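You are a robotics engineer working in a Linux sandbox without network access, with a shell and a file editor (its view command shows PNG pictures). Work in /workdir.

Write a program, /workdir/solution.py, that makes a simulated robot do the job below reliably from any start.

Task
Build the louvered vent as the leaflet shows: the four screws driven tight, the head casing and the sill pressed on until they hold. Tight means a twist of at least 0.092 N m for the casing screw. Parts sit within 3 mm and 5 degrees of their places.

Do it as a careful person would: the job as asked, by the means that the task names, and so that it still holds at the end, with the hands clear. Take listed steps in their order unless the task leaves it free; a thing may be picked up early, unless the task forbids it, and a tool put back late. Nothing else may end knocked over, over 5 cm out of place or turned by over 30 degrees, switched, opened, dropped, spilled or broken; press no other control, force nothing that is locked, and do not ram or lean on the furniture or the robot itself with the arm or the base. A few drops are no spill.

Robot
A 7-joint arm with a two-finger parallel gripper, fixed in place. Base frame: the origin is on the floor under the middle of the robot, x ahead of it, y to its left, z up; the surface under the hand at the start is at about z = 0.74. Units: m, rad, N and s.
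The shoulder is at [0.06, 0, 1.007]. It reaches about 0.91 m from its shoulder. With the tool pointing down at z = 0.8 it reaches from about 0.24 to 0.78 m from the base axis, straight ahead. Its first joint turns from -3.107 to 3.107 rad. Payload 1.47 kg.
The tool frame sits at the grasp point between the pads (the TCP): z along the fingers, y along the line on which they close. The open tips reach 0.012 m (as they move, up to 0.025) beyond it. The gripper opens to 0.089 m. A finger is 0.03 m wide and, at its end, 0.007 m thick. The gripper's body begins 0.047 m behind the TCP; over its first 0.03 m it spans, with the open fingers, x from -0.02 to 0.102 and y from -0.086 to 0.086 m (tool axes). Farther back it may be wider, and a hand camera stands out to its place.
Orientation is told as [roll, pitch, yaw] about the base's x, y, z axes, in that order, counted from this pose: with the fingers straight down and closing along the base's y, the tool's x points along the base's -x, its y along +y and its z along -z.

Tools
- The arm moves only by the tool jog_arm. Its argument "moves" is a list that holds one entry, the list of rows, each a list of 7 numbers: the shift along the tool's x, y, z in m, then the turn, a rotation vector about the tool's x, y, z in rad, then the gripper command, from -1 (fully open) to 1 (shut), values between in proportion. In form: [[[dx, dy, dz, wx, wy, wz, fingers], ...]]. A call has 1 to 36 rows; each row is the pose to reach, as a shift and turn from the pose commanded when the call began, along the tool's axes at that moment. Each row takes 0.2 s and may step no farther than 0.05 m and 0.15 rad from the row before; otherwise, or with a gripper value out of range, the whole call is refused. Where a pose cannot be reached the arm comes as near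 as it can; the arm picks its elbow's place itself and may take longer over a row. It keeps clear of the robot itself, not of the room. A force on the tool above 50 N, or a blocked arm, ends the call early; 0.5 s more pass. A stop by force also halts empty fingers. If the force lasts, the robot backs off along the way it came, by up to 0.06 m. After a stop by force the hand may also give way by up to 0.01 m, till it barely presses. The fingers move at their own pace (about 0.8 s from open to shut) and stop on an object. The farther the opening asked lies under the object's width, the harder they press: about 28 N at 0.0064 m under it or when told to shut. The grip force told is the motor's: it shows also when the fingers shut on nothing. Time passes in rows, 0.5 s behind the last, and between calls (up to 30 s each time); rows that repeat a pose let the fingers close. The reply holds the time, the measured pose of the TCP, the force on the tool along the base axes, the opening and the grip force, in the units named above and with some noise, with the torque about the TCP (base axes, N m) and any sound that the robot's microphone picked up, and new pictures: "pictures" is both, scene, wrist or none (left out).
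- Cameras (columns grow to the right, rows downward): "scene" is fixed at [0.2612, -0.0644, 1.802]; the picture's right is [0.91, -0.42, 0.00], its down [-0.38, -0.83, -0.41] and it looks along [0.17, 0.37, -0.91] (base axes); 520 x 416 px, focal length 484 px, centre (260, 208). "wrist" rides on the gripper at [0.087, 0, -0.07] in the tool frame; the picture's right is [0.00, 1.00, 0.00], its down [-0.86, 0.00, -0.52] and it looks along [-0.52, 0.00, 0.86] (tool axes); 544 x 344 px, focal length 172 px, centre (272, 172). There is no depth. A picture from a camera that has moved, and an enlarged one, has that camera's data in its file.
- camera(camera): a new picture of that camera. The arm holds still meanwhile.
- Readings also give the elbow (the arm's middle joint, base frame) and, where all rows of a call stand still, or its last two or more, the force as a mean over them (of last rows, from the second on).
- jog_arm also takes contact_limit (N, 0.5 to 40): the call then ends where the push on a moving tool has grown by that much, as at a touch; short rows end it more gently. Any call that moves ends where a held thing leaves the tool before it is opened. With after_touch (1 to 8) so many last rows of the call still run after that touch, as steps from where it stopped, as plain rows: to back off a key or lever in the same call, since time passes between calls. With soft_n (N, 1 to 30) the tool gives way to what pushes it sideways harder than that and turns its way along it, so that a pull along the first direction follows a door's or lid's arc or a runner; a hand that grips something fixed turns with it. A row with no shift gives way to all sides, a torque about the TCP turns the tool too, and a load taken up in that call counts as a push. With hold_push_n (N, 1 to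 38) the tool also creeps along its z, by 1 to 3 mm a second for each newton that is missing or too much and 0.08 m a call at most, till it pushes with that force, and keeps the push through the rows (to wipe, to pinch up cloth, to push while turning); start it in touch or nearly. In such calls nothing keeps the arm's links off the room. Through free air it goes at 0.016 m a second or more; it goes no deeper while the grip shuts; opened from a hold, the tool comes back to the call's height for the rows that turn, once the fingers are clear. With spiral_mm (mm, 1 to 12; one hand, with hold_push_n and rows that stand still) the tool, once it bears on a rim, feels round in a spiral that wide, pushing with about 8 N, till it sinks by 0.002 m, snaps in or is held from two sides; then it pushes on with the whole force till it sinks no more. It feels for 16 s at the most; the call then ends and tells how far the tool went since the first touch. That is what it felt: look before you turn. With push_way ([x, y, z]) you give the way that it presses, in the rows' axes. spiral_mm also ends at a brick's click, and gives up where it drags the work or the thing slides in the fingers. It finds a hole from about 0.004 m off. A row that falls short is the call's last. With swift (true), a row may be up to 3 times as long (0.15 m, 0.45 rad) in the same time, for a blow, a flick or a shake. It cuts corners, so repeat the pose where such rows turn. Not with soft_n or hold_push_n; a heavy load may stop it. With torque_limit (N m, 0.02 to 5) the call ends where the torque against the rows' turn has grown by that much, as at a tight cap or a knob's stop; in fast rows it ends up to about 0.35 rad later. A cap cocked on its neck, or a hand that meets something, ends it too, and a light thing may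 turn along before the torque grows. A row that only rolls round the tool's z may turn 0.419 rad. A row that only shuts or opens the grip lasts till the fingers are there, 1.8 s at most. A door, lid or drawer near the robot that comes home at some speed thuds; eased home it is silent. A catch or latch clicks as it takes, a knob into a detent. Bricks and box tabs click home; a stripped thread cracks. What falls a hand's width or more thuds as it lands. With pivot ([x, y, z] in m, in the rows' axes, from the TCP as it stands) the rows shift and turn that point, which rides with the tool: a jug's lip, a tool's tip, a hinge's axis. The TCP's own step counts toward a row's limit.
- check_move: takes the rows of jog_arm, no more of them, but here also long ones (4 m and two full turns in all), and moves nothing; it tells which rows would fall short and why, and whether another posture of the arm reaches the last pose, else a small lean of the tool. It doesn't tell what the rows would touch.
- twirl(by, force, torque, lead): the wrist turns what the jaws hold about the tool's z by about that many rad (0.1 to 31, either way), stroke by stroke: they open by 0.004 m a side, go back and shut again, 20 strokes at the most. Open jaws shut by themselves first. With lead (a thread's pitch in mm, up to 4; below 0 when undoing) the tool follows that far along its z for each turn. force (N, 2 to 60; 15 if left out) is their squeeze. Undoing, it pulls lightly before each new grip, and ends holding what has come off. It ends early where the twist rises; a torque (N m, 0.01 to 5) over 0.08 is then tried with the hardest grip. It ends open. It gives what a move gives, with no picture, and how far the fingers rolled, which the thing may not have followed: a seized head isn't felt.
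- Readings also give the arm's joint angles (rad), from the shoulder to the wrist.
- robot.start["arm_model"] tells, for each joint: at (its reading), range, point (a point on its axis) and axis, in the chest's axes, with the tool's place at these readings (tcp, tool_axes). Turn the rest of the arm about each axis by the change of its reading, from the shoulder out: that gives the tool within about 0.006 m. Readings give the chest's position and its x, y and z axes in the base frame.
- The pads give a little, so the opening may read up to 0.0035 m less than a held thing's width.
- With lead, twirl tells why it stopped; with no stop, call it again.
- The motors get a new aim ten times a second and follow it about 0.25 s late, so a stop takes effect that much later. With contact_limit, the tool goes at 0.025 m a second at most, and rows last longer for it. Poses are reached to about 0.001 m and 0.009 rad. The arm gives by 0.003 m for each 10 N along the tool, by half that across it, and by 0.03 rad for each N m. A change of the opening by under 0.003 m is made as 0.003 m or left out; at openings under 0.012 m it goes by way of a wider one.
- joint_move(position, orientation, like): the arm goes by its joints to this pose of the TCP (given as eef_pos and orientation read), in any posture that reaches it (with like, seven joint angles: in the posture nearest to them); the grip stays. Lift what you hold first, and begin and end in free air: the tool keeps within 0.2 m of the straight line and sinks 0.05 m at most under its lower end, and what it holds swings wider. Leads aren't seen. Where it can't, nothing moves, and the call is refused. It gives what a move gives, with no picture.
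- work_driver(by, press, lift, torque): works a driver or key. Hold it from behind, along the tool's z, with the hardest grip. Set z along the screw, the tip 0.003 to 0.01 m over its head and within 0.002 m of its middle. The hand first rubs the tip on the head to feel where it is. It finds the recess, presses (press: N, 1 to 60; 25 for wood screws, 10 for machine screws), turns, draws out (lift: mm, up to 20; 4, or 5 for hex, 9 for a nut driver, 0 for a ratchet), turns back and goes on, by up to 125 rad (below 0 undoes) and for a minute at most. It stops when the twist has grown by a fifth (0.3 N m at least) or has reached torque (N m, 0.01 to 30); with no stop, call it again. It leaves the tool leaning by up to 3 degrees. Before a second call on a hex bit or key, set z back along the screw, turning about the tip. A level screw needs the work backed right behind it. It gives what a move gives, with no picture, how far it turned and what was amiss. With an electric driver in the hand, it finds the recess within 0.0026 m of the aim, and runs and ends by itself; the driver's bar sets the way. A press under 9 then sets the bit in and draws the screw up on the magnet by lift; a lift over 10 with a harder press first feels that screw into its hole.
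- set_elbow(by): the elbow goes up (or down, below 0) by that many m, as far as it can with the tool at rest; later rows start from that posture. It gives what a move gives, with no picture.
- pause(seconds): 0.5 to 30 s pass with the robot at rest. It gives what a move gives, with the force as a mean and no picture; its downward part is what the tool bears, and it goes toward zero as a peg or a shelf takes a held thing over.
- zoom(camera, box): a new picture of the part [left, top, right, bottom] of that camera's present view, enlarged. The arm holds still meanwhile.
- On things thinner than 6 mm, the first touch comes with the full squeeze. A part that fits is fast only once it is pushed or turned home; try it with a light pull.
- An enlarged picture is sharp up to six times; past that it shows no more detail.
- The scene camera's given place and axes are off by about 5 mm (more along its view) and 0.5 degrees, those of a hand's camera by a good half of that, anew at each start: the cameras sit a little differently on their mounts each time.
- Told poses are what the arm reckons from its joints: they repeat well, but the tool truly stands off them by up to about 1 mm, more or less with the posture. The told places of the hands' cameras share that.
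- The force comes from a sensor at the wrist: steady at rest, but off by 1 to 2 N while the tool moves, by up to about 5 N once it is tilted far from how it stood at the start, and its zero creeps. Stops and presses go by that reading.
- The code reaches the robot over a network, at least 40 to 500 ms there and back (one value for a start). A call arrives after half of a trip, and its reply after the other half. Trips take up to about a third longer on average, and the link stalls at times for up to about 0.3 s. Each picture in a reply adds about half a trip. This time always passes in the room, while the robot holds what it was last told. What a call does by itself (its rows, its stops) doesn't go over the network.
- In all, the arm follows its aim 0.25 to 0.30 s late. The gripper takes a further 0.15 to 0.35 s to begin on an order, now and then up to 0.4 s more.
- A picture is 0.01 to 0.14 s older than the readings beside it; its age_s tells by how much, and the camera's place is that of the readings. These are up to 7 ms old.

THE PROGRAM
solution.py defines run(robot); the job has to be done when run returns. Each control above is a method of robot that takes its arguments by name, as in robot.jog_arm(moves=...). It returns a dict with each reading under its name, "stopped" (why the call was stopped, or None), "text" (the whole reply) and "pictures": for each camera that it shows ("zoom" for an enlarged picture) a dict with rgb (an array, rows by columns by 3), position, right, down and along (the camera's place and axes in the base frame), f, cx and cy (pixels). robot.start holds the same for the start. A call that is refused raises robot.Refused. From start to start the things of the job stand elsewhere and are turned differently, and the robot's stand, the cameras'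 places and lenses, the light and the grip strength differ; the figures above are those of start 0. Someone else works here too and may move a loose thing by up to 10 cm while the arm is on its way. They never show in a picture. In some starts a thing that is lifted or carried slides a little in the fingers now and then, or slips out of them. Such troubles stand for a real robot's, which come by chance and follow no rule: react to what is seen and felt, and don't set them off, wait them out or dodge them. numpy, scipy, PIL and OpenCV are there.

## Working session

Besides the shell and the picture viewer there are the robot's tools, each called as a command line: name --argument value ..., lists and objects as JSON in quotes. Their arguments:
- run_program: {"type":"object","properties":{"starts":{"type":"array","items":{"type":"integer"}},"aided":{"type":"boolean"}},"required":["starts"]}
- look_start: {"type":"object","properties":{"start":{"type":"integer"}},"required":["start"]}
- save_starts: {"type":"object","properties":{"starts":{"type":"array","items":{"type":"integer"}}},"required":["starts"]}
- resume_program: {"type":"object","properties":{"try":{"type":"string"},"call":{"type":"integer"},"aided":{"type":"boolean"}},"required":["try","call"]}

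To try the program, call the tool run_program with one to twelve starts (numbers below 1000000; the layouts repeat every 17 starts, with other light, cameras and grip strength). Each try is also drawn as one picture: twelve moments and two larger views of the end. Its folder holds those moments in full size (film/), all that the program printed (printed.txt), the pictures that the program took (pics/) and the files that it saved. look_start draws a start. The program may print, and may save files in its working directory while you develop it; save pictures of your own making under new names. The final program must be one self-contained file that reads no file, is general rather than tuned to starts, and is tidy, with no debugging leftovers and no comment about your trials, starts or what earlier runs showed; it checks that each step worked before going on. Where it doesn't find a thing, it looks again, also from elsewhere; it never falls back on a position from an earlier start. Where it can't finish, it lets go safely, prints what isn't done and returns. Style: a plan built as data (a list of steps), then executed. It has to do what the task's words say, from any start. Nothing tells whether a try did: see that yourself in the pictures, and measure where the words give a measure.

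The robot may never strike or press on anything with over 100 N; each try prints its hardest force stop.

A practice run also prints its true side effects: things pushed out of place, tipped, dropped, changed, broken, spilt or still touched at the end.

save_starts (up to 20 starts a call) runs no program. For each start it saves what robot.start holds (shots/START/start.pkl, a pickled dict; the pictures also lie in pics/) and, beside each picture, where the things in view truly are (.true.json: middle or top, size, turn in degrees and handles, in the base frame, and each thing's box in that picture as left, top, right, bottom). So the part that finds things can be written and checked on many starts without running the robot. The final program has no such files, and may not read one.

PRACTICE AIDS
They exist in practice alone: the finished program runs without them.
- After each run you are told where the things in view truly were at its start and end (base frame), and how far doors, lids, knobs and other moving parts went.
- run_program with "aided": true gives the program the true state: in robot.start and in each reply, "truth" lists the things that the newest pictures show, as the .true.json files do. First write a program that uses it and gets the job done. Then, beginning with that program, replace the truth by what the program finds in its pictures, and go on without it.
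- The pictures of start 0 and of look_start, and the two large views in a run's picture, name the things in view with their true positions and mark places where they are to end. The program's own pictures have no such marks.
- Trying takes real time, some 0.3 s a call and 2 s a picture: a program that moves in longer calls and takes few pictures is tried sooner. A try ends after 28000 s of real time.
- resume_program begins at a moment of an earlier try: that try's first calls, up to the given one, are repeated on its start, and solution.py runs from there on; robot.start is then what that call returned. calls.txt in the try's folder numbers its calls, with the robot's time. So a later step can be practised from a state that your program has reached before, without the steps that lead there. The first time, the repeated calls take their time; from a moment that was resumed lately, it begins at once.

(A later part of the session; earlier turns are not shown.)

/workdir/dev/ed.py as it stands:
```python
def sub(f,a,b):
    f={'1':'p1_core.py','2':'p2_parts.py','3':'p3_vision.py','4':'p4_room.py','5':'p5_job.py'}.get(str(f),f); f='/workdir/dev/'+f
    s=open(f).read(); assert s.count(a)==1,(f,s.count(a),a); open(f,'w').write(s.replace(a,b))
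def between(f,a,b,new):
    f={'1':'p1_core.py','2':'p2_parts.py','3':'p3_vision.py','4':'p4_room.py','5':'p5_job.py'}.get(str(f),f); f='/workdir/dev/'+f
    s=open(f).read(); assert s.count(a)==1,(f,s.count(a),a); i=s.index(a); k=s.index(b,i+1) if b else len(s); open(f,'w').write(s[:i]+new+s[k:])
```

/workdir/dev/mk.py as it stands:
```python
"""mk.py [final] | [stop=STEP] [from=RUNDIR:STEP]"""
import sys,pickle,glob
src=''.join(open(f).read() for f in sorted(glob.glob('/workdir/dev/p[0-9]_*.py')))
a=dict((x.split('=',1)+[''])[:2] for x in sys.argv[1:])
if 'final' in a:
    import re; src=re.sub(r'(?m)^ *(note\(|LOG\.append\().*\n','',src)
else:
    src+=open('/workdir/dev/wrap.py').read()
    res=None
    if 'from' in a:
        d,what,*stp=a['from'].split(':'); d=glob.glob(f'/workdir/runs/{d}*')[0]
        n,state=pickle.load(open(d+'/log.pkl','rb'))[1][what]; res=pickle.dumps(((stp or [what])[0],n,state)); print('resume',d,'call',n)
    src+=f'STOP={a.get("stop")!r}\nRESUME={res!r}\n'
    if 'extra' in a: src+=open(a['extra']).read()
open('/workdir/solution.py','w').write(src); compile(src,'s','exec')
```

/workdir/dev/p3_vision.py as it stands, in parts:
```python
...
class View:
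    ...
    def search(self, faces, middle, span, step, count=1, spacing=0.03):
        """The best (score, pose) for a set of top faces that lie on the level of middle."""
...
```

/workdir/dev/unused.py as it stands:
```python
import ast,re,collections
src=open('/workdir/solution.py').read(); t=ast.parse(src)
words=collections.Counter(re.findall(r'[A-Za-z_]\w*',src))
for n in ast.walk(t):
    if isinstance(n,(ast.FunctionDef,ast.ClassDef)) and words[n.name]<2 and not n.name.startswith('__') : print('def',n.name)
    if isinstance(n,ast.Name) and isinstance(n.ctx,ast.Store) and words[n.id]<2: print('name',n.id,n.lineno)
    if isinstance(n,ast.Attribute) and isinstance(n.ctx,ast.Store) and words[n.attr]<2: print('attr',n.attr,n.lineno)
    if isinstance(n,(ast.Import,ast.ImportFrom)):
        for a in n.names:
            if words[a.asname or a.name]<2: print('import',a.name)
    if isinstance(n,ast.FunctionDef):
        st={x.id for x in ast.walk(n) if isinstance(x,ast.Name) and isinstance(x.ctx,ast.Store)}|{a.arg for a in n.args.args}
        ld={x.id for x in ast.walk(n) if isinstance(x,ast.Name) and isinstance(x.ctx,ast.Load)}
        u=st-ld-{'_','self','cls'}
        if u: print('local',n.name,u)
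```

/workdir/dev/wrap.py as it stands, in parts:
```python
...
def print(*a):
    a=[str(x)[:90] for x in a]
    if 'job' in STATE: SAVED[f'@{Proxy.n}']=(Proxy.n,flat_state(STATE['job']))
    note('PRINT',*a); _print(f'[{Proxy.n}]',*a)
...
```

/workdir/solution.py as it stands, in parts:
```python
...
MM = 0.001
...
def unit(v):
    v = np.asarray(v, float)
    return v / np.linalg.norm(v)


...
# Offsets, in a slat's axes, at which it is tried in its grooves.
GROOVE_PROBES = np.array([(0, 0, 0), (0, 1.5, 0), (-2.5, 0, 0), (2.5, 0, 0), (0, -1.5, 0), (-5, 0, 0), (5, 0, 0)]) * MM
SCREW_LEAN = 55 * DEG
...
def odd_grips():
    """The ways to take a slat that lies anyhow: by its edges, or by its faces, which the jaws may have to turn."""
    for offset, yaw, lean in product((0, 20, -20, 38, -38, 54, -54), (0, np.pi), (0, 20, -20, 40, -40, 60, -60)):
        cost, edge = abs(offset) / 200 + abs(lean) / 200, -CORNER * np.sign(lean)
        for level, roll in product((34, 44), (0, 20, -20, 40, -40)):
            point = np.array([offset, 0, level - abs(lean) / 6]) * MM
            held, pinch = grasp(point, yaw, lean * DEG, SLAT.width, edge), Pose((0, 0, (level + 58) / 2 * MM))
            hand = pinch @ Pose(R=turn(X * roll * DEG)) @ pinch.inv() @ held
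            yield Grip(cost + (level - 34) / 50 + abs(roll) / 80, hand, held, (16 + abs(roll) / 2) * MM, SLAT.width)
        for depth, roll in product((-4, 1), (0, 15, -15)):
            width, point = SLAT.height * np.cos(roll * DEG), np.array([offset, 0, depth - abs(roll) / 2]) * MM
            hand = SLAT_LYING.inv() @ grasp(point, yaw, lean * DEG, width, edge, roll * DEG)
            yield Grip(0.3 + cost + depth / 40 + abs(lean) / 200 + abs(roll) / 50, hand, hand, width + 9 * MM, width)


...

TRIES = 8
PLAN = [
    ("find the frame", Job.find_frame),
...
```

```bash
cd /workdir; python3 - <<'E'
import glob,re,collections
st=collections.defaultdict(list)
for f in sorted(glob.glob('runs/*/log.txt')):
    L=open(f).read().splitlines()
    for i,l in enumerate(L):
        m=re.search(r'GRIP (\S+) (\S+) (.*)',l)
        if m:
            nxt=[x.strip()[:70] for x in L[i+1:i+14]]
            gap=float(m[2])
            res=next((x for x in nxt if 'closed to' in x or 'shut slat' in x or 'PRINT' in x),'')
            st[round(gap,3)].append((f.split('/')[1],re.sub(r'\[\d+\] +','',res)[:22]))
for g in sorted(st):
    print(g,len(st[g]),st[g])
E
grep -n -A14 "GRIP" runs/108_start162/log.txt | cut -c1-170 | head -120
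```

```text
0.016 10 [('046_start10', 'shut slat True 7.1 too'), ('046_start10', 'shut slat True 7.1 too'), ('046_start11', 'shut slat False 15.1 t'), ('046_start11', 'shut slat True 6.7 too'), ('048_start11', 'PRINT slat 5: the fing'), ('048_start11', 'PRINT slat 5: the fing'), ('048_start11', 'shut slat True 6.7 too'), ('050_start10', 'shut slat True 7.1 too'), ('051_start10', 'shut slat True 6.8 too'), ('061_start38', 'shut slat True 6.8 too')]
0.026 2 [('046_start11', 'shut slat True 7.2 too'), ('052_start11', 'shut slat False 26.4 t')]
0.036 11 [('048_start11', 'PRINT slat 7: the fing'), ('052_start11', 'shut slat False 35.2 t'), ('052_start11', 'shut slat False 36.0 t'), ('052_start11', 'shut slat False 36.0 t'), ('052_start11', 'shut slat False 36.0 t'), ('052_start11', 'shut slat False 36.0 t'), ('052_start11', 'shut slat False 35.5 t'), ('108_start162', 'closed to 15.6'), ('108_start162', 'closed to 16.0'), ('108_start162', 'closed to 18.2'), ('108_start162', 'closed to 17.5')]
0.065 12 [('046_start10', 'shut slat True 56.8 to'), ('046_start10', 'shut slat True 56.4 to'), ('046_start10', 'shut slat True 56.1 to'), ('047_start11', 'shut slat True 55.9 to'), ('048_start11', 'shut slat True 55.9 to'), ('048_start11', 'shut slat True 55.9 to'), ('048_start11', 'shut slat True 56.4 to'), ('083_start76', 'shut slat True 56.0 to'), ('104_start142', 'shut slat True 55.9 to'), ('108_start158', 'shut slat True 56.0 to'), ('108_start162', 'shut slat True 55.9 to'), ('112_start148', 'shut slat True 56.1 to')]
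0.067 39 [('047_start11', 'shut slat True 58.0 to'), ('047_start11', 'shut slat True 58.0 to'), ('047_start11', 'shut slat True 58.0 to'), ('047_start11', 'shut slat True 58.0 to'), ('047_start11', 'shut slat True 58.0 to'), ('047_start11', 'shut slat True 58.0 to'), ('048_start11', 'shut slat True 58.0 to'), ('051_start10', 'shut slat True 58.1 to'), ('051_start10', 'shut slat True 58.1 to'), ('051_start10', 'shut slat True 58.1 to'), ('051_start10', 'shut slat True 58.1 to'), ('051_start10', 'shut slat True 58.1 to'), ('051_start10', 'shut slat True 58.1 to'), ('051_start10', 'shut slat True 58.1 to'), ('053_start1', 'shut slat True 58.1 to'), ('053_start1', 'shut slat True 58.1 to'), ('053_start1', 'shut slat True 58.1 to'), ('053_start1', 'shut slat True 58.1 to'), ('053_start1', 'shut slat True 58.1 to'), ('083_start76', 'shut slat True 58.0 to'), ('083_start76', 'shut slat True 58.0 to'), ('095_start111', 'shut slat True 58.0 to'), ('095_start111', 'shut slat True 57.6 to'), ('095_start111', 'shut slat True 58.0 to'), ('095_start111', 'shut slat True 58.0 to'), ('095_start111', 'shut slat True 58.0 to'), ('095_start111', 'shut slat True 58.0 to'), ('096_start111', 'shut slat True 58.0 to'), ('096_start111', 'PRINT slat 5: the fing'), ('096_start111', 'shut slat True 58.0 to'), ('096_start111', 'shut slat True 58.0 to'), ('097_start111', 'shut slat True 58.0 to'), ('097_start111', 'shut slat True 58.0 to'), ('104_start142', 'shut slat True 58.0 to'), ('108_start158', 'shut slat True 58.0 to'), ('108_start162', 'shut slat True 58.1 to'), ('108_start162', 'shut slat True 58.5 to'), ('108_start162', 'shut slat True 58.1 to'), ('112_start148', 'shut slat True 58.0 to')]
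105:[182]    GRIP 0.515 0.067 [ 0.1 -0.4 -0.9] [38. 18. 29.] None
106-[186]    UNWIND [ 0.1  0.7 -0.6  1.5  0.1  1.5  2. ] [-0.4  0.6  0.   1.4 -0.2  1.5  2.2] took 1.6000000000000227
107-[188]    feel short 1.0 tcp [ 94.6 -33.2  62.3] q [-0.4  0.6 -0.   1.6 -0.2  1.2  2.3]
108-[189]    shut slat True 58.1 tool z [  8. -39. -92.]
109-[189]    draw out [(array([ 40. , -56.7,  28.4]), np.float64(0.0)), (array([ 40. , -56.7, 103.4]), np.float64(0.0))] 0.08626192395614246 [0.7 1.3 4.4]
110-[190]     jog_arm {'contact_limit': np.float64(3.9427802259998868)} stop: stopped in row 1: touch [] F [1.2, 0.2, 3.0] M [0.04, 0.05, -0.02] gap 0.0581 z 0.805
111-[190]    feel short 72.0 tcp [ 96.8 -34.6  64.7] q [-0.4  0.6 -0.   1.6 -0.2  1.2  2.3]
112-[191]    feel short 0.3 tcp [ 95.9 -32.2  63.9] q [-0.4  0.6 -0.   1.6 -0.2  1.2  2.3]
113-[191]    draw out [(array([ 24., -34.,  17.]), np.float64(0.0)), (array([ 24., -34.,  92.]), np.float64(0.0))] 0.09417402610264279 [ 0.6 -0.5  4.5]
114-[192]     jog_arm {'contact_limit': np.float64(5.007617348178984)} stop: stopped in row 1: touch [] F [1.7, -0.3, 3.2] M [0.09, 0.07, -0.02] gap 0.0581 z 0.8048
115-[192]    feel short 42.6 tcp [ 96.  -34.4  64.5] q [-0.4  0.6 -0.   1.6 -0.2  1.2  2.3]
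116-[193]     jog_arm {'contact_limit': 4} stop: stopped in row 1: touch [] F [2.8, -0.1, 2.2] M [0.05, 0.0, -0.07] gap 0.0581 z 0.8046
117-[193]    feel short 1.5 tcp [ 95.7 -33.6  64.3] q [-0.4  0.6 -0.   1.6 -0.2  1.2  2.3]
118-[193]    draw out [(array([ 58.7, -83.2,  41.6]), np.float64(0.0)), (array([ 58.7, -83.2, 116.6]), np.float64(0.0))] 0.10843300102254139 [ 2.5 -0.3  2.2]
119-[194]     jog_arm {'contact_limit': 3.5} stop: stopped in row 1: touch [] F [1.9, -0.4, 3.3] M [0.09, 0.11, -0.05] gap 0.0581 z 0.8047
--
140:[215]    GRIP 0.5 0.067 [ 0.3 -0.6 -0.7] [26.2 16.4 29. ] None
141-[219]    UNWIND [ 0.1  1.  -0.6  1.1 -0.   1.8  2.1] [-0.2  0.9 -0.   1.  -0.4  1.8  2.3] took 1.5
142-[221]    feel short 0.7 tcp [ 90.2 -26.6  56.5] q [-0.2  0.9 -0.1  1.3 -0.4  1.6  2.4]
143-[222]    shut slat True 58.5 tool z [ 26. -63. -73.]
144-[222]    draw out [(array([ 24.3, -33.9,  16.9]), np.float64(0.0)), (array([ 24.3, -33.9,  91.9]), np.float64(0.0))] 0.10070666322799897 [3.  0.5 2.7]
145-[223]     jog_arm {'contact_limit': 3.5} stop: stopped in row 1: touch [] F [1.3, -0.2, 3.3] M [0.11, 0.12, -0.06] gap 0.0585 z 0.7969
146-[223]    feel short 45.4 tcp [ 89.6 -26.2  56.7] q [-0.2  0.9 -0.1  1.3 -0.4  1.6  2.4]
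147-[224]    feel short -0.9 tcp [ 89.6 -26.2  56.7] q [-0.2  0.9 -0.1  1.3 -0.4  1.6  2.4]
148-[224]    draw out [(array([ 40.5, -56.5,  28.2]), np.float64(0.0)), (array([ 40.5, -56.5, 103.2]), np.float64(0.0))] 0.10114281165659587 [ 0.9 -0.2  2.9]
149-[225]     jog_arm {'contact_limit': np.float64(4.014628698342841)} stop: stopped in row 1: touch [] F [0.9, 0.5, 1.8] M [0.05, 0.04, -0.04] gap 0.0585 z 0.7969
150-[225]    feel short 75.4 tcp [ 89.7 -26.1  56.7] q [-0.2  0.9 -0.1  1.3 -0.4  1.6  2.4]
151-[226]    feel short nan tcp [ 89.6 -26.1  56.9] q [-0.2  0.9 -0.1  1.3 -0.4  1.6  2.4]
152-[226]    draw out [(array([19.5, -3.2,  3.2]), np.float64(0.0)), (array([19.5, -3.2, 78.2]), np.float64(0.0))] 0.11287997139909839 [0.4 0.6 2.9]
153-[227]     jog_arm {'contact_limit': 3.5} stop: stopped in row 1: touch [] F [3.0, 0.0, 2.5] M [0.05, 0.08, -0.04] gap 0.0585 z 0.7977
154-[227]    feel short 15.7 tcp [ 94.5 -26.4  57.5] q [-0.2  0.9 -0.1  1.3 -0.4  1.6  2.4]
--
187:[270]    GRIP 0.8 0.036000000000000004 [ 0.8  0.1 -0.6] [ 4.7 11.4 64.6] (6, 0.024)
188-[273]    feel short -0.3 tcp [ 92.5 -98.9  64.6] q [-0.3  0.3  0.   2.4 -1.5  0.9  0.7]
189-[274]    closed to 15.6
190-[275]    shut slat False 35.3 tool z [ 81.   7. -59.]
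191-[276] PRINT slat 6: the fingers missed the slat
192-[288]    FITS ['0.83 -0.0']
193-[288]    SURVEY slat 1.5900422014309636 0.8285587966265283 [121.4 -75.8  53.8] [[ 0.5 -0.  -0.9]
194- [-0.9 -0.  -0.5]
195- [-0.   1.  -0. ]]
196:[288]    GRIP 0.8 0.036000000000000004 [ 0.8  0.1 -0.6] [ -4.7 -11.4  64.6] (0, 0.024)
197-[292]    feel short -0.3 tcp [ 93.1 -98.3  64.3] q [ 0.2  0.3 -0.5  2.4 -1.5  0.7 -2.4]
198-[293]    closed to 16.0
199-[294]    shut slat False 35.7 tool z [ 81.   7. -58.]
200-[295] PRINT slat 6: the fingers missed the slat
201-[305]    UNWIND [ 1.   0.9 -1.1  1.8 -0.2  1.3  2. ] [ 1.   0.9 -1.1  1.8 -0.2  1.3  2. ] took 0.0
202-[308]    UNWIND [ 0.5 -0.6 -1.   2.5 -0.8  0.8  0.6] [-0.6 -0.3 -0.   2.5 -0.   0.6  0. ] took 2.0
203-[310]    FITS ['0.85 -0.0']
204-[310]    SURVEY slat 1.572848836199092 0.85176604655191 [121.8 -74.5  54. ] [[-0.5  0.  -0.9]
205- [ 0.9  0.  -0.5]
206- [ 0.  -1.  -0. ]]
207-[310]    DRAG [ 43.1 -73.3  -0.3] 0.991082684301834
208-[313]     jog_arm {'contact_limit': 2} stop: stopped in row 13: touch [] F [-0.1, 0.0, 0.7] M [0.07, 0.05, -0.03] gap 0.0 z 0.8215
209-[313]    feel short 3.5 tcp [111.6 -56.8  81. ] q [-0.6  0.3  0.   2.1 -0.   0.7  2.1]
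210-[314]     jog_arm {'hold_push_n': 4} stop:  [] F [-0.2, -0.2, 0.1] M [0.08, -0.01, -0.02] gap 0.0 z 0.8074
--
215:[327]    GRIP 0.5 0.036000000000000004 [-0.6 -0.1 -0.8] [ 0.  -8.3 55.9] (0, 0.024)
216-[330]    feel short 0.5 tcp [ 170.7 -113.3   46.7] q [-0.5  0.9 -0.5  1.4  0.6  1.6  1.2]
217-[331]    closed to 18.2
218-[332]    shut slat False 35.7 tool z [-65. -11. -75.]
219-[333] PRINT slat 6: the fingers missed the slat
220-[344]    UNWIND [ 1.1  1.1 -1.5  1.8  0.1  1.3  1.6] [ 0.1  0.4 -0.   1.8 -0.8  1.7  2.3] took 3.0
221-[348]    FITS ['0.99 0.2']
222-[348]    SURVEY slat 1.3839614792780657 0.9897451309157514 [ 146.3 -125.6   32.5] [[ 0.6  0.   0.8]
223- [-0.8  0.4  0.5]
224- [-0.3 -0.9  0.2]]
225:[348]    GRIP 0.5 0.036000000000000004 [-0.6 -0.1 -0.8] [ 0.   8.3 55.9] (0, 0.024)
226-[351]    feel short -0.5 tcp [ 168.  -115.5   46.3] q [-0.6  0.8 -0.3  1.4  0.5  1.6 -1.9]
227-[352]    closed to 17.5
228-[353]    shut slat False 36.1 tool z [-64. -13. -76.]
229-[354] PRINT slat 6: the fingers missed the slat
230-[363]    UNWIND [ 0.9  0.7 -1.   1.9 -0.4  1.3  2.1] [ 0.   0.5  0.   1.8 -0.8  1.6  2.4] took 2.0
231-[367]    FITS ['1.00 0.3']
232-[367]    SURVEY slat 1.400147513647817 0.9990338699398768 [ 145.5 -129.2   30.6] [[ 0.6  0.   0.8]
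233- [-0.7  0.4  0.5]
234- [-0.3 -0.9  0.3]]
235-[367]    DRAG [24.2 16.   7.8] 0.6523653174034789
236-[370]     jog_arm {'contact_limit': 2} stop: stopped in row 12: touch [] F [-0.1, 0.1, 0.0] M [0.03, 0.01, -0.02] gap 0.0 z 0.8013
237-[370]    feel short 7.8 tcp [ 145.9 -137.1   60.9] q [-0.4  0.2 -0.3  2.4  0.5  0.4  1.3]
238-[371]     jog_arm {'hold_push_n': 4} stop:  [] F [-0.6, 0.5, 1.3] M [0.06, -0.01, 0.0] gap 0.0 z 0.8059
239-[381]    UNWIND [ 0.6  0.7 -0.8  1.8 -0.5  1.4  2.2] [ 0.   0.5 -0.   1.7 -0.8  1.6  2.4] took 1.7000000000000455
--
244:[386]    GRIP 0.39 0.067 [ 0.  0. -1.] [38. 13. 29.] None
245-[389]    feel short -0.6 tcp [ 200.3 -145.1   20.4] q [-0.5  0.4 -0.3  2.2  0.1  0.5  0.8]
246-[390]    shut slat True 58.1 tool z [   5.   -0. -100.]
247-[390]    draw out [(array([0., 0., 3.]), np.float64(0.0)), (array([ 0.,  0., 78.]), np.float64(0.0))] 0.03899999999999998 [-0.5  0.3  2.8]
248-[391]    feel short 0.0 tcp [ 200.  -144.9   24. ] q [-0.5  0.4 -0.3  2.2  0.1  0.5  0.8]
249-[392]    feel short -0.6 tcp [ 200.6 -144.6   99.6] q [-0.5  0.2 -0.3  2.1  0.1  0.7  0.8]
250-[394]     jog_arm {'contact_limit': 2.5} stop: stopped in row 10: touch [] F [0.0, 0.2, 0.8] M [0.02, -0.02, -0.02] gap 0.0581 z 0.7876
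251-[394]    feel short 9.1 tcp [-354.8   16.1   47. ] q [ 0.1  0.5  0.3  1.9 -0.2  0.7  0.5]
252-[409]    FITS ['0.82 -0.0']
253-[409]    SURVEY slat 1.250063244042615 0.8232763103979824 [-354.4  -22.    28.9] [[ 0. -0. -1.]
254- [-1.  0. -0.]
255- [ 0.  1. -0.]]
256:[409]    GRIP 0.625 0.06502369792476596 [ 0.3 -0.  -1. ] [ 0.  10.3 33.6] (7, 0.024)
257-[413]    feel short -0.5 tcp [-359.4  -22.1   38.5] q [ 0.7  0.5 -0.3  1.9 -0.2  0.9 -2.5]
258-[414]    shut slat True 55.9 tool z [ 29.  -1. -96.]
259-[414]    draw out [(array([0., 0., 3.]), np.float64(0.0)), (array([ 0.,  0., 78.]), np.float64(0.0))] 0.03899999999999998 [-0.3  0.8  0.1]
260-[415]    feel short -0.5 tcp [-359.2  -22.1   42.5] q [ 0.7  0.5 -0.3  1.9 -0.2  0.9 -2.5]
261-[416]    feel short -0.5 tcp [-359.5  -21.8  117.5] q [ 0.7  0.4 -0.2  1.9 -0.2  1.1 -2.5]
262-[420]    feel short 0.3 tcp [105.3   0.2  63.8] q [ 0.6  0.8 -1.   2.1  0.2  0.5 -0.4]
263-[425]     jog_arm {'contact_limit': 6} stop: stopped in row 2: touch [] F [0.5, -0.2, 0.8] M [0.02, 0.06, -0.01] gap 0.0 z 0.8128
264-[425]    feel short 5.7 tcp [116.4   4.6  72.4] q [-0.2  0.6 -0.5  1.9  1.   1.  -1.2]
265-[426] == slat 7 t 1050.6
266-[430]    feel short -0.2 tcp [-291.7 -120.7   66.5] q [ 0.7  0.1 -0.4  2.5  0.7  0.6  1.2]
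267-[431]    shut slat True 6.8 tool z [-34.  -0. -94.]
268-[435]    feel short -0.5 tcp [105.7  -8.   76.3] q [-0.2  0.8 -0.7  1.7  1.2  1.6  1.9]
269-[442]     jog_arm {'contact_limit': 6} stop: stopped in row 2: touch [] F [0.5, -0.5, 0.7] M [0.04, 0.04, 0.0] gap 0.0 z 0.8127
270-[442]    feel short 5.5 tcp [88.3  4.3 72.3] q [-0.2  0.5 -0.5  1.9  1.   0.9 -1.2]
```

```bash
cd /workdir; cp -r dev dev_bak11; cd dev; cat > e_.py <<'E'
from ed import *
sub(1,"    return v / np.linalg.norm(v)\n","    return v / max(np.linalg.norm(v), 1e-12)\n")
sub(5,"GROOVE_PROBES = np.array([(0, 0, 0), (0, 1.5, 0), (-2.5, 0, 0), (2.5, 0, 0), (0, -1.5, 0), (-5, 0, 0), (5, 0, 0)]) * MM",
      "GROOVE_PROBES = np.array([(-0.3, 0, 0), (-0.3, 1.5, 0), (-2.5, 0, 0), (2.5, 0, 0), (0, -1.5, 0)]) * MM")
sub(5,"product((34, 44), (0, 20, -20, 40, -40))","product((34, 44), (0, 20, -20))")
sub(5,"TRIES = 8\n","TRIES = 10\n")
E
python3 e_.py && python3 mk.py final && cd .. && awk 'length>120' solution.py; grep -nE "note\(|LOG|Proxy|truth" solution.py; python3 dev/unused.py; wc -l solution.py; cp solution.py final_113.py; cat dev/p2_parts.py dev/p3_vision.py
```

```text
def run
2426 solution.py


# ---------------------------------------------------------------- the parts

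# Each material's tone as it differs from the table's: log(red / green), log(blue / green) and
# log(green); then how far the hue and the brightness may stray.
MATERIALS = {
    "table": ((0.0, 0.0, -0.2), 0.055, 1.0),
    "pine": ((0.24, -0.13, 0.45), 0.07, 0.35),
    "cream": ((0.17, -0.02, 0.45), 0.06, 0.4),
    "dark": ((0.39, -0.13, -0.55), 0.11, 0.9),
    "slat": ((0.52, -0.2, -0.1), 0.11, 0.7),
    "steel": ((0.14, 0.1, -0.2), 0.07, 2.0),
    "orange": ((0.85, -0.55, -0.2), 0.33, 1.0),
    "blue": ((-0.35, 0.65, -0.5), 0.3, 1.0),
}


def rectangle(x0, x1, y0, y1):
    return np.array([(x0, y0), (x1, y0), (x1, y1), (x0, y1)]) * MM


def circle(radius, x=0, y=0):
    angles = np.linspace(0, 2 * np.pi, 16, endpoint=False)
    return (np.c_[np.cos(angles), np.sin(angles)] * radius + (x, y)) * MM


def upright(outline, *heights):
    """The corners of an outline in x and y, set at some heights (mm)."""
    return np.array([(x, y, z * MM) for x, y in outline for z in heights])


def lengthwise(section, *places):
    """The corners of a section in y and z, set at some places along x (mm)."""
    return np.array([(x * MM, y, z) for y, z in section for x in places])


def rounded_box(half, radius, bottom, top):
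    """The corners of a square bar with rounded edges (mm)."""
    angles = np.linspace(0, np.pi / 2, 4)
    rings = []
    for angle in angles:
        quarter = (np.c_[np.cos(angles), np.sin(angles)] * np.cos(angle) * radius + half - radius) * MM
        inset = radius * (1 - np.sin(angle))
        rings += [upright(quarter * signs, bottom + inset, top - inset)
                  for signs in ((1, 1), (-1, 1), (-1, -1), (1, -1))]
    return np.vstack(rings)


class Part:
    """A part in its own axes: x along it, z up, the origin under its middle.

    pieces: (material, corners) of convex pieces, whose outlines are fitted to pictures.
    holes: (material, rim) of holes in it.
    faces: (material, height, outlines, margin) of top faces, by which it is searched for.
    """

    def __init__(self, name, size, pieces, faces=(), holes=()):
        self.name, self.pieces, self.faces, self.holes = name, pieces, faces, holes
        self.length, self.width, self.height = np.array(size) * MM
        self.corners = np.vstack([corners for _, corners in pieces])
        low, high = self.corners.min(0), self.corners.max(0)
        low[2] = min(low[2], 0)
        self.middle, self.half = (low + high) / 2, (high - low) / 2
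        self.flips = [Pose(self.middle, turn(np.pi * axis)) @ Pose(-self.middle) for axis in (0 * Z, Z, X, Y)]
        self.box = np.c_[low, high].ravel() / MM
        self.bulk = self.grid(0.025)

    def restings(self, pose, table):
        """The poses in which the part may rest along the line on which it lies: on the table, or propped up."""
        middle = pose @ self.middle
        for quarter, about in product(range(4), (0, np.pi)):
            if middle[2] < table + 0.022:
                level = Pose.flat(*middle[:2], table + self.half[2 - quarter % 2], pose.yaw)
            else:
                level = Pose(middle - 0.01 * Z, axes_from(Z - pose.x * pose.x[2], pose.x))
            yield level @ Pose(R=turn(Z * about) @ turn(X * quarter * np.pi / 2)) @ Pose(-self.middle)

    def grid(self, spacing):
        """Points that fill the part's box."""
        ticks = [np.linspace(-half, half, 2 + int(2 * half / spacing)) for half in self.half]
        return self.middle + np.stack(np.meshgrid(*ticks), -1).reshape(-1, 3)


FRAME_HEIGHT = 50 * MM
SCREW_HOLES = np.array([(u, v, 50) for v in (74, -74) for u in (-105, 105)]) * MM
HOLE_SHADE = 0.7 * MM
PEGS = [(u, side * v) for u, v in ((-156, 30), (-50, 74), (50, 74), (156, 45)) for side in (1, -1)]
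FRAME_BOXES = [*((u - 3, u + 3, v - 3, v + 3, 50, 58) for u, v in PEGS),
               *((-165, 165, v - 9, v + 9, 0, 50) for v in (-73, 73)),
               *((u - 9, u + 9, -82, 82, 0, 50) for u in (-156, 156)),
               *((-157, 157, v - 9, v + 9, 0, 16) for v in (-90, 90)),
               *((u - 8, u + 8, -74, 74, 0, 16) for u in (-173, 173))]
GROOVE_MOUTHS = (23.65 + 28 * (np.arange(9) - 4)) * MM
GROOVE_LENGTH = 62.8 * MM
RACK_SLOTS = 28 * (np.arange(9) - 4) * MM
RACK_BOXES = [(-80, 80, -135, 135, 0, 4), (-80, -67.5, -135, 135, 0, 25), (67.5, 80, -135, 135, 0, 25),
              *((-80, 80, max(y - 10, -135), min(y + 10, 135), 0, 25) for y in range(-126, 127, 28))]
RACK_HEIGHT = 25 * MM
SLAT_FOOT = 5 * MM
PEG_HEIGHT = 8 * MM
END_PEGS = 156 * MM
KEYSTONE = np.array([(-11, -20.5), (11, -20.5), (16.5, 20.5), (-16.5, 20.5)]) * MM
SCREW_HEAD = Pose((0, 0, 4.5 * MM), turn(Y * 5.5 * DEG))
SCREW_TIP = SCREW_HEAD @ Pose((26.2 * MM, 0, 0))
SCREW_STANDS = 15 * MM
DRIVER_FOOT = 7 * MM
STAND_HEIGHT = 70 * MM
CROSS = [rectangle(-6, 6, -1.2, 1.2), rectangle(-1.2, 1.2, -6, 6)]
HAND_DRIVER_FACES = [("not blue", 197, CROSS, 4)]
BIT_SIDE = np.array([(0, 0.5), (7.1, 3), (15, 3)]) * MM

FRAME = Part("frame", (330, 164, 50), [("pine", upright(rectangle(-165, 165, -82, 82), 50))], [
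    ("pine", 50, [rectangle(-165, 165, -82, -64), rectangle(-165, 165, 64, 82),
                  rectangle(-165, -147, -82, 82), rectangle(147, 165, -82, 82)], 14)])
SLAT = Part("slat", (131, 7, 58), [
    ("slat", np.r_[lengthwise(rectangle(-3.5, 3.5, 7, 51), -65.5, 65.5),
                   lengthwise(rectangle(-3.5, 3.5, 3, 55), -63.5, 63.5),
                   lengthwise(rectangle(-1.2, 1.2, 0, 58), -62.2, 62.2)])])
SLOTTED = np.r_[SLAT.corners[SLAT.corners[:, 2] > 0.02] + SLAT_FOOT * Z, upright(rectangle(-65.5, 65.5, -3.5, 3.5), 25)]
RACK = Part("rack", (131, 231, 63), [("slat", SLOTTED + y * Y) for y in RACK_SLOTS],
            [("slat", 45, [rectangle(-68, 68, y - 6, y + 6) for y in RACK_SLOTS / MM], 16)])
CASING = Part("side casing", (287, 32, 13),
              [("cream", upright(rectangle(-143.5, 143.5, -16, 16), 0, 13))],
              [("cream", 11, [rectangle(-143.5, 143.5, -16, 16)], 8)],
              [("cream", upright(circle(2.7, x), 13)) for x in (-105, 105)])
SILL = Part("sill", (196, 23, 27),
            [("dark", np.r_[upright(rectangle(-98, 98, -11.5, 11.5), 0, 22.5),
                            upright(rectangle(-98, 98, -7, 7), 27)])],
            [("dark", 18, [rectangle(-98, 98, -12, 12)], 12)])
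HEAD = Part("head casing", (196, 41, 30),
            [("cream", np.r_[upright(rectangle(-80, 80, -19.75, 19.75), 0),
                             upright(rectangle(-98, 98, -19.75, 19.75), 16)]),
             ("cream", upright(rectangle(-98, 98, 14.75, 19.75), 16, 26)),
             ("dark", upright(KEYSTONE, 16, 30))],
            [("cream", 16, [rectangle(-98, -17, -20, 20), rectangle(17, 98, -20, 20)], 8),
             ("dark", 27, [KEYSTONE], 6)])
SCREW = Part("screw", (28.5, 9, 9),
             [("not table", SCREW_HEAD @ np.r_[lengthwise(circle(2.5), -2.9), lengthwise(circle(3.8), -1.3, 2.3)]),
              ("not table", SCREW_HEAD @ np.r_[lengthwise(circle(1.8), 2, 24.5), lengthwise(circle(1), 26.2)])],
             [(material, 3.5, [rectangle(-2.3, 2.3, -4.2, 4.2), rectangle(0, 26, -2, 2)], 4)
              for material in ("thin steel", "not table")])
STANDING_HEAD = Part("screw head", (9, 9, 15), [("not cream", upright(circle(4.4), 10.5, 13.5))])
DRIVER = Part("driver", (42, 42, 220), [("orange", rounded_box(21, 6.5, 112.7, 220))],
              [("not orange", 227, CROSS, 6), ("orange", 227, [rectangle(-18, 18, -18, 18)], 14)])
DRIVER_BOX = (-22, 22, -22, 22, 60, 221)


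# ---------------------------------------------------------------- pictures

def camera_of(picture):
    return Pose(picture["position"], np.column_stack([picture["right"], picture["down"], picture["along"]]))


def tones(rgb):
    red, green, blue = np.log(cv2.GaussianBlur(rgb.astype(np.float32), (0, 0), 0.7) + 4).transpose(2, 0, 1)
    return np.dstack([red - green, blue - green, green])


def table_tone(rgb):
    """The commonest tone among the greenish pixels."""
    pixels = tones(rgb).reshape(-1, 3)
    pixels = pixels[(pixels[:, 0] < -0.02) & (pixels[:, 0] + pixels[:, 1] < -0.15) & (pixels[:, 2] > 3.8)]
    if len(pixels) < 2000:
        raise Trouble("the table is not in view")
    tone = np.median(pixels, 0)
    for _ in range(5):
        tone = np.median(pixels[np.linalg.norm(pixels[:, :2] - tone[:2], axis=1) < 0.06], 0)
    return tone


def nudge(pose, change):
    """A pose shifted along and turned about its own axes."""
    return pose @ Pose(change[:3], turn(change[3:]))


class View:
    """A picture, with the means to find things in it."""

    def __init__(self, picture, levers, errors, table, hand):
        self.rgb, self.told, self.levers = picture["rgb"], camera_of(picture), levers
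        self.camera = self.corrected(errors)
        self.f, self.centre = picture["f"], np.array([picture["cx"], picture["cy"]]) - 0.5
        self.tones = tones(self.rgb) - np.float32(table)
        self.depth = np.full(self.rgb.shape[:2], 9.0, np.float32)
        self.open = np.zeros(self.rgb.shape[:2], np.float32)
        self.open[4:-4, 4:-4] = 1
        for corners in hand:
            cv2.fillConvexPoly(self.open, cv2.convexHull(np.int32(self.project(corners))), 0)

    def corrected(self, errors):
        return nudge(self.told, errors @ self.levers)

    def project(self, points, camera=None):
        local = (camera or self.camera).local(points)
        return self.centre + self.f * local[..., :2] / np.maximum(local[..., 2:], 1e-3)

    def shows(self, points):
        """Which of the points lie in the picture, and not behind the hand or a known thing."""
        points = np.atleast_2d(points)
        pixels = self.project(points)[None]
        before = self.camera.local(points)[:, 2] < self.sample(self.depth, pixels)[0] + 3 * MM
        return before & (self.sample(self.open, pixels)[0] > 0.9)

    def pixel_size(self, points):
        return self.camera.local(points)[..., 2] / self.f

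    def ray(self, pixel):
        """The way in which a pixel looks, per metre of depth."""
        return np.insert((pixel - self.centre) / self.f, 2, 1, axis=-1) @ self.camera.R.T

    def at_height(self, pixel, z):
        ray = self.ray(pixel)
        return self.camera.p + ray * (z - self.camera.p[2]) / ray[2]

    def likeness(self, material):
        """How much each pixel looks like a material, from 0 to 1. A burnt-out colour is only a bound."""
        if material.startswith("not "):
            return 1 - self.likeness(material[4:])
        tone, hue, light = MATERIALS[material]
        off = (self.tones - np.float32(tone)) / np.float32([hue, hue, light])
        off[..., 0] = np.where(self.rgb[..., 0] > 243, np.maximum(off[..., 0], 0), off[..., 0])
        off[..., 1] = np.where(self.rgb[..., 1] > 243, np.minimum(off[..., 1], 0), off[..., 1])
        return np.exp(-0.5 * (off ** 2).sum(-1))

    @staticmethod
    def sample(image, pixels, border=cv2.BORDER_CONSTANT):
        return cv2.remap(image, pixels.astype(np.float32), None, cv2.INTER_LINEAR, borderMode=border)

    def flatten(self, image, middle, span, step):
        """An image as seen from straight above, on the level of a point, and the points of its cells."""
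        ticks = np.arange(-int(span / step), int(span / step) + 1) * step
        points = middle + ticks[None, :, None] * X + ticks[:, None, None] * Y
        blur = 0.4 * step / max(self.pixel_size(middle), 1e-6)
        if 0.5 < blur < 10:
            image = cv2.GaussianBlur(image, (0, 0), blur)
        return self.sample(image, self.project(points)), points

    def _flat_likeness(self, material, middle, span, step):
        """A likeness from above. "not ..." is anything but that material, "thin ..." its narrow stretches."""
        kind, _, name = material.rpartition(" ")
        flat = self.flatten(self.likeness(name), middle, span, step)[0]
        if kind == "thin":
            disc = cv2.getStructuringElement(cv2.MORPH_ELLIPSE, (2 * int(5 * MM / step) + 1,) * 2)
            return flat - cv2.morphologyEx(cv2.blur(flat, (3, 3)), cv2.MORPH_OPEN, disc)
        return -flat if kind == "not" else flat

    def search(self, faces, middle, span, step, count=1, spacing=0.03):
        """The best (score, pose) for a set of top faces that lie on the level of middle."""
        flats = [self._flat_likeness(material, middle + height * MM * Z, span, step)
                 for material, height, _, _ in faces]
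        points = self.flatten(self.tones, middle, span, step)[1]
        radius = max(np.linalg.norm(np.vstack(outlines), axis=1).max() + margin * MM
                     for _, _, outlines, margin in faces)
        half = int(radius / step) + 2
        best, best_yaw = np.full(flats[0].shape, -9.0), np.zeros(flats[0].shape)
        for yaw in np.linspace(0, 2 * np.pi, int(np.clip(3 * radius / step, 36, 120)), endpoint=False):
            score = 0
            for flat, (_, _, outlines, margin) in zip(flats, faces):
                inside = np.zeros((2 * half + 1, 2 * half + 1), np.uint8)
                for outline in outlines:
                    corners = outline @ turn(Z * yaw)[:2, :2].T / step + half
                    cv2.fillPoly(inside, [np.int32(corners * 16 + 0.5)], 1, shift=4)
                around = (cv2.distanceTransform(1 - inside, cv2.DIST_L2, 3) <= margin * MM / step) & (inside == 0)
                score = score + cv2.filter2D(flat, -1, np.float32(inside / inside.sum() - around / around.sum()),
                                             borderType=cv2.BORDER_CONSTANT) / len(faces)
            best_yaw[score > best] = yaw
            best = np.maximum(best, score)
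        found = []
        for _ in range(count):
            cell = np.unravel_index(best.argmax(), best.shape)
            found.append((best[cell], Pose.flat(*points[cell], best_yaw[cell])))
            best[np.linalg.norm(points - points[cell], axis=-1) < spacing] = -9
        return found

    def _outline(self, part, pose):
        """For each piece and hole: its material, points on its outline, and the way out of the material."""
        rims = [(*piece, 1) for piece in part.pieces] + [(*hole, -1) for hole in part.holes]
        pixels = [self.project(pose @ corners) for _, corners, _ in rims]
        hulls = [cv2.convexHull(np.float32(p), returnPoints=False).ravel() for p in pixels]
        for i, (material, corners, side) in enumerate(rims):
            points, normals = [], []
            for a, b in zip(hulls[i], np.roll(hulls[i], -1)):
                way = pixels[i][b] - pixels[i][a]
                length = np.linalg.norm(way)
                count = int(np.clip(length / 5, 1, 300))
                points.append(corners[a] + np.outer((np.arange(count) + 0.5) / count, corners[b] - corners[a]))
                normals.append(np.tile(side * np.array([way[1], -way[0]]) / max(length, 1e-9), (count, 1)))
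            points, normals = np.vstack(points), np.vstack(normals)
            keep = self.shows(pose @ points)
< truncated lines 293-311 >
...edges(self, part, pose, within):
        """For points on a part's outline: their normals, where their edges show, the pixel size, the contrast."""
        for material, points, normals in self._outline(part, pose):
            pixels, scale = self.project(pose @ points), self.pixel_size(pose @ points)
            offsets, falls = self._falls(self.likeness(material), pixels, normals,
                                         int(np.clip(max(within, MM) / np.median(scale), 3, 60)))
            yield points, normals, pixels + offsets[:, None] * normals, scale, falls

    def fit(self, part, pose, play, reach):
        return fit_outline([self], part, pose, play, reach)

    def hole(self, place, diameter, reach):
        """The pixel of a dark round hole in a level face, near a place; None if there is none."""
        step, radius = diameter / 24, 12
        flat, points = self.flatten(np.exp(self.tones[..., 2]), place, reach + diameter, step)
        ticks = np.arange(-2 * radius, 2 * radius + 1)
        apart = np.hypot(ticks[None], ticks[:, None])
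        inner, outer = apart < 0.75 * radius, (apart > 1.2 * radius) & (apart < 1.6 * radius)
        rim = cv2.erode(cv2.blur(flat, (5, 5)), np.uint8(outer))
        contrast = rim - cv2.filter2D(flat, -1, np.float32(inner / inner.sum()))
        contrast = contrast[2 * radius:-2 * radius, 2 * radius:-2 * radius]
        row, column = np.unravel_index(contrast.argmax(), contrast.shape)
        window = np.s_[row:row + len(ticks), column:column + len(ticks)]
        bright, dark = np.median(flat[window][outer]), np.median(flat[window][inner])
        if contrast.max() < 0.2 * bright or dark >= 0.65 * bright:
            return None
        weight = np.clip(2 * (bright - flat[window]) / (bright - dark) - 0.5, 0, 1) * (apart < 1.4 * radius)
        if not 0.6 < weight.sum() / (np.pi * radius ** 2) < 1.35:
            return None
        return self.project(np.tensordot(weight, points[window], 2) / weight.sum())

    def point(self, side, place, *reaches):
        """The tip of an upright pointed bar on the level of a place, and how clearly it shows.

        side: the bar's outline, by height above the tip and half width.
        reaches: how far from the place to search, along the line of sight and across it.
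        """
        sight = place - self.camera.p
        step, way = 0.2 * MM, unit(sight * (1, 1, 0))
        side = side * (sight @ way, -sight[2]) / (-sight[2] - side[:, :1])
        half = int(side.max() / step) + 1
        along, across = (np.arange(-int(reach / step) - half, int(reach / step) + half + 1) * step for reach in reaches)
        points = place + along[:, None, None] * way + across[None, :, None] * np.cross(Z, way)
        flat = np.exp(self.sample(self.tones[..., 2], self.project(points), cv2.BORDER_REPLICATE))
        slope = np.clip(np.gradient(flat, axis=1) / (0.05 * np.percentile(flat, 80)), -1, 1)
        scores = []
        for sign, start in product((1, -1), range(len(side) - 1)):
            line = np.zeros((2 * half + 1, 2 * half + 1), np.float32)
            cv2.line(line, *np.int32(side[start:start + 2, ::-1] * (sign, 1) / step + half + 0.5), 1, 2)
            scores.append(cv2.filter2D(sign * slope, -1, line / line.sum()))
        score = (np.mean(scores, 0) + np.min(scores, 0))[half:-half, half:-half].ravel() / 2
        points = points[half:-half, half:-half].reshape(-1, 3)
        score *= self.shows(points)
        best = np.argmax(score - 5 * np.linalg.norm(points - place, axis=1))
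        return points[best], score[best]


def fit_outline(views, part, pose, play, reach):
    """Fit a part's outline, found within reach (m). play: how far it may be off in each of six ways.

    The outline may show a little swollen or shrunk. Gives the pose, and the share that was found
    of those stretches of the outline that tell the worst seen way.
    """
    play = np.array(play, float)
    free = np.flatnonzero(play)
    amounts, start = np.zeros(len(free) + 1), pose

    def posed(amounts):
        change = np.zeros(6)
        change[free] = amounts[:-1] * play[free]
        return nudge(start, change)

    def misses(amounts):
        trial = posed(amounts)
        pixels = np.vstack([view.project(trial @ points) for view, (points, *_) in found])
        return (((pixels - targets) * normals).sum(1) + 0.5 * amounts[-1]) * scale / slack

    for within in (reach, 0.7 * reach, 0.4 * reach, 0.2 * reach, 0):
        found = [(view, edges) for view in views for edges in view.edges(part, pose, within)]
        if not found:
            return start, 0.0
        _, normals, targets, scale, falls = map(np.concatenate, zip(*(edges for _, edges in found)))
        slack = np.maximum(np.maximum(0.3 * within, 0.3 * MM), 0.7 * scale)
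        weight = np.clip(falls / 0.3 - 0.3, 0, 1)
        amounts = least_squares(lambda a: np.r_[misses(a) * weight, a], amounts, loss="cauchy").x
        pose = posed(amounts)
    met = (np.abs(misses(amounts)) < 2.5) & (falls > 0.2)
    telling = [((misses(amounts + 0.01 * way) - misses(amounts)) / 0.01) ** 2 for way in np.eye(len(amounts))[:-1]]
    return pose, min(say @ met / (say.sum() + 1) for say in telling)


class Lookout:
    """Finds a bar-shaped part in any pose, from several views of it among known things."""

    WAYS = 8

    def __init__(self, views, part, room, alike):
        """alike: how the names of the known things of the part's colour begin."""
        self.views, self.part, self.maps = views, part, []
        for view in views:
            view.depth = room.depths(view, "")
            twins = cv2.dilate(np.uint8(room.depths(view, alike) < view.depth + MM), np.ones((5, 5), np.uint8))
            self.maps.append(self._evidence(view, twins))
            view.open *= 1 - twins
        self.spots, self.axes, self.areas = [], [], []
        for axis in range(3):
            ticks = [np.linspace(-half, half, 3 + 2 * int(half / 0.007))[1::2] for half in part.half]
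            ticks[axis] = [part.half[axis]]
            face = np.stack(np.meshgrid(*ticks), -1).reshape(-1, 3)
            self.spots += list(face)
            self.axes += [axis] * len(face)
            self.areas += [part.half.prod() / part.half[axis] / len(face)] * len(face)
        self.spots, self.areas = np.float32(self.spots), np.float32(self.areas) / sum(self.areas)
        rim = [(part.half * np.roll((along, side, -side), axis), np.eye(3)[axis])
               for axis in range(3) for side in (1, -1)
               for along in np.linspace(-1, 1, 1 + 2 * int(part.half[axis] / 0.006))[1::2]]
        self.rim, self.runs = np.float32(rim).transpose(1, 0, 2)

    def _evidence(self, view, twins):
        """How much each pixel speaks for the part, and how near it is to an unexplained edge of each direction."""
        like = np.clip(3 * sum(view.likeness(material) for material, _ in self.part.pieces) - 0.3, 0, 1)
        bends = np.abs(cv2.Laplacian(1 / view.depth, -1))
        due = cv2.dilate(np.uint8(bends > 2e-3), np.ones((5, 5), np.uint8))
        slopes = [np.int16(100 * cv2.Sobel(view.tones, -1, *order)) for order in ((1, 0), (0, 1))]
        edges = cv2.Canny(*slopes, 20, 40, L2gradient=True) > 0
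        plain = 1 - cv2.dilate(np.uint8(edges), np.ones((7, 7), np.uint8))
        steps = cv2.dilate(np.uint8(bends > 0.05), np.ones((3, 3), np.uint8))
        gain = 2 * like - 2 + np.where(twins, steps * plain, 1)
        edges &= (due == 0) & (cv2.dilate(like, np.ones((5, 5), np.uint8)) > 0.5)
        across, down = (np.float32(slope) for slope in slopes)
        angle = np.arctan2((2 * across * down).sum(-1), (across ** 2 - down ** 2).sum(-1))
        near = []
        for way in range(self.WAYS):
            along = edges & (np.cos(angle - 2 * np.pi * way / self.WAYS) < -0.8)
            near.append(np.exp(-cv2.distanceTransform(np.uint8(~along), cv2.DIST_L2, 3) / 4) * view.open)
        return np.float32(gain * view.open), np.vstack(near)

    def scores(self, centres, turns):
        """How well each of many poses of the part's middle accounts for the pictures."""
        total = 0
        for view, (gain, near) in zip(self.views, self.maps):
            eye = np.einsum("pi,pij->pj", view.camera.p - centres, turns)
            into = (view.camera.R.T @ turns).transpose(0, 2, 1)

            def shown(points):
                local = points * np.sign(eye)[:, None] @ into + view.camera.local(centres)[:, None]
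                pixels = view.centre + view.f * local[..., :2] / local[..., 2:]
                return local, pixels, local[..., 2] < view.sample(view.depth, pixels) + 3 * MM

            local, pixels, seen = shown(self.spots)
            facing = np.abs(eye / np.linalg.norm(eye, axis=1, keepdims=True))[:, self.axes]
            total += (view.sample(gain, pixels) * seen * facing * (0.3 / local[..., 2]) ** 2) @ self.areas
            local, pixels, seen = shown(self.rim)
            runs = self.runs @ into
            runs = runs[..., :2] - runs[..., 2:] * local[..., :2] / local[..., 2:]
            ways = np.round(np.arctan2(runs[..., 1], runs[..., 0]) / np.pi * self.WAYS) % self.WAYS
            pixels[..., 1] += ways * len(gain)
            total += (view.sample(near, pixels) * seen * np.linalg.norm(runs, axis=-1)).mean(1)
        return total / len(self.views)

    def find(self, spot, span, barred, guesses=()):
        """The best pose within a span of a spot on the table, and its score. Some guesses are tried too.

        barred tells at which of some places the part's middle cannot be.
        """
        random = np.random.default_rng()
        centres = spot + random.uniform((-span, -span, 0), (span, span, 0.09), (30000, 3))
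        turns = Rotation.from_quat(random.normal(size=(30000, 4))).as_matrix()
        best = np.argsort(barred(centres) - self.scores(centres, turns))[:500]
        centres = np.array([*centres[best], *(pose @ self.part.middle for pose in guesses)])
        turns = np.array([*turns[best], *(pose.R for pose in guesses)])
        arms = np.linalg.norm(self.part.half * (1 - np.eye(3)), axis=1)
        for count, step in zip(np.geomspace(len(centres), 8, 45).astype(int), np.geomspace(0.015, 0.0005, 45)):
            change = random.normal(size=(len(centres), 16, 6)) * (random.random((len(centres), 16, 6)) < 0.6) * step
            change[:, 0] = 0
            spins = Rotation.from_rotvec(change[..., 3:].reshape(-1, 3) / arms).as_matrix().reshape(-1, 16, 3, 3)
            centres, turns = centres[:, None] + change[..., :3], turns[:, None] @ spins
            places = centres.reshape(-1, 3)
            scores = (self.scores(places, turns.reshape(-1, 3, 3)) - barred(places)).reshape(-1, 16)
            rows = np.argsort(-scores.max(1))[:count]
            centres, turns = centres[rows, scores[rows].argmax(1)], turns[rows, scores[rows].argmax(1)]
        return Pose(centres[0], turns[0]) @ Pose(-self.part.middle), scores.max()


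class Eye:
    """The camera on the hand. errors: how far its mount is off in six ways, and the zero of each joint."""

    PLAY = np.array([4 * MM] * 3 + [0.006] * 3 + [0.003] * 7)

    def __init__(self, arm):
        self.arm = arm
        picture = arm.robot.start["pictures"]["wrist"]
        self.mount = arm.tool.inv() @ camera_of(picture)
        self.f, self.centre = picture["f"], np.array([picture["cx"], picture["cy"]])
        self.size = np.array(picture["rgb"].shape[1::-1])
        self.errors, self.table = np.zeros(len(self.PLAY)), None

    def _levers(self):
        """How each of the errors shifts and turns the camera, in its own axes, as the arm stands now."""
        tool, points, axes = self.arm.model.forward(self.arm.q)
        camera = tool @ self.mount
        return np.r_[np.eye(6), np.c_[np.cross(axes, camera.p - points) @ camera.R, axes @ camera.R]]

    def _view(self, picture):
        hand = [self.arm.tool @ corners for corners in hand_blocks(self.arm.gap)]
        return View(picture, self._levers(), self.errors, self.table, hand)

    def whole(self):
        picture = self.arm.robot.camera(camera="wrist")["pictures"]["wrist"]
        if self.table is None:
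            self.table = table_tone(picture["rgb"][:self.size[1] // 2])
        return self._view(picture)

    def look(self, points, margin=0.01):
        """A picture of some points and a margin round them, as large as it can be."""
        told = (self.arm.tool - self.arm.offset) @ self.mount
        local = nudge(told, self.errors @ self._levers()).local(np.atleast_2d(points))
        depth = np.maximum(local[:, 2:], 0.02)
        pixels, rim = self.centre + self.f * local[:, :2] / depth, self.f * margin / depth
        low, high = np.clip((pixels - rim).min(0), 0, self.size), np.clip((pixels + rim).max(0), 0, self.size)
        half = self.size / 2 * np.clip(((high - low) / self.size).max(), 1 / 6, 0.999)
        middle = np.clip((low + high) / 2, half, self.size - half)
        box = [float(edge) for edge in (*(middle - half), *(middle + half))]
        return self._view(self.arm.robot.zoom(camera="wrist", box=box)["pictures"]["zoom"])

    def aimed(self, target, yaw, slant, distance):
        """The tool's pose for seeing a target, clear of the fingers; the sight slants toward the yaw."""
        sight = np.sin(slant) * heading(yaw) - np.cos(slant) * Z
        axes = axes_from(sight, np.cross(heading(yaw), Z)) @ turn(-8 * DEG * X)
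        return Pose(target - distance * sight, axes) @ self.mount.inv()

    @staticmethod
    def locate(sightings, frame):
        """The frame's pose on the table from (view, hole, pixel) sightings, and the worst miss."""
        def misses(values):
            pose = nudge(frame, np.r_[values[:2], 0, 0, 0, values[2]])
            return np.concatenate([(view.project(pose @ hole) - pixel) * view.pixel_size(frame @ hole) / MM
                                   for view, hole, pixel in sightings])

        answer = least_squares(misses, np.zeros(3), x_scale=0.005)
        return nudge(frame, np.r_[answer.x[:2], 0, 0, 0, answer.x[2]]), np.abs(answer.fun).max() * MM

    def calibrate(self, sightings, frame):
        """Find the errors from (view, hole, pixel) sightings. Gives the frame's pose, and the typical miss."""
        def unpack(values):
            return values[4:], nudge(frame, np.r_[values[:3], 0, 0, values[3]])

        def misses(values):
            errors, pose = unpack(values)
            return np.concatenate([(view.project(pose @ hole, view.corrected(errors)) - pixel)
                                   * view.pixel_size(frame @ hole) / (0.3 * MM)
                                   for view, hole, pixel in sightings] + [errors / self.PLAY])

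        answer = least_squares(misses, np.zeros(4 + len(self.PLAY)), loss="soft_l1", x_scale=0.005)
        self.errors, pose = unpack(answer.x)
        self.arm.zeros = self.errors[6:]
        return pose, 0.3 * MM * np.median(np.abs(answer.fun[:-len(self.PLAY)]))
```

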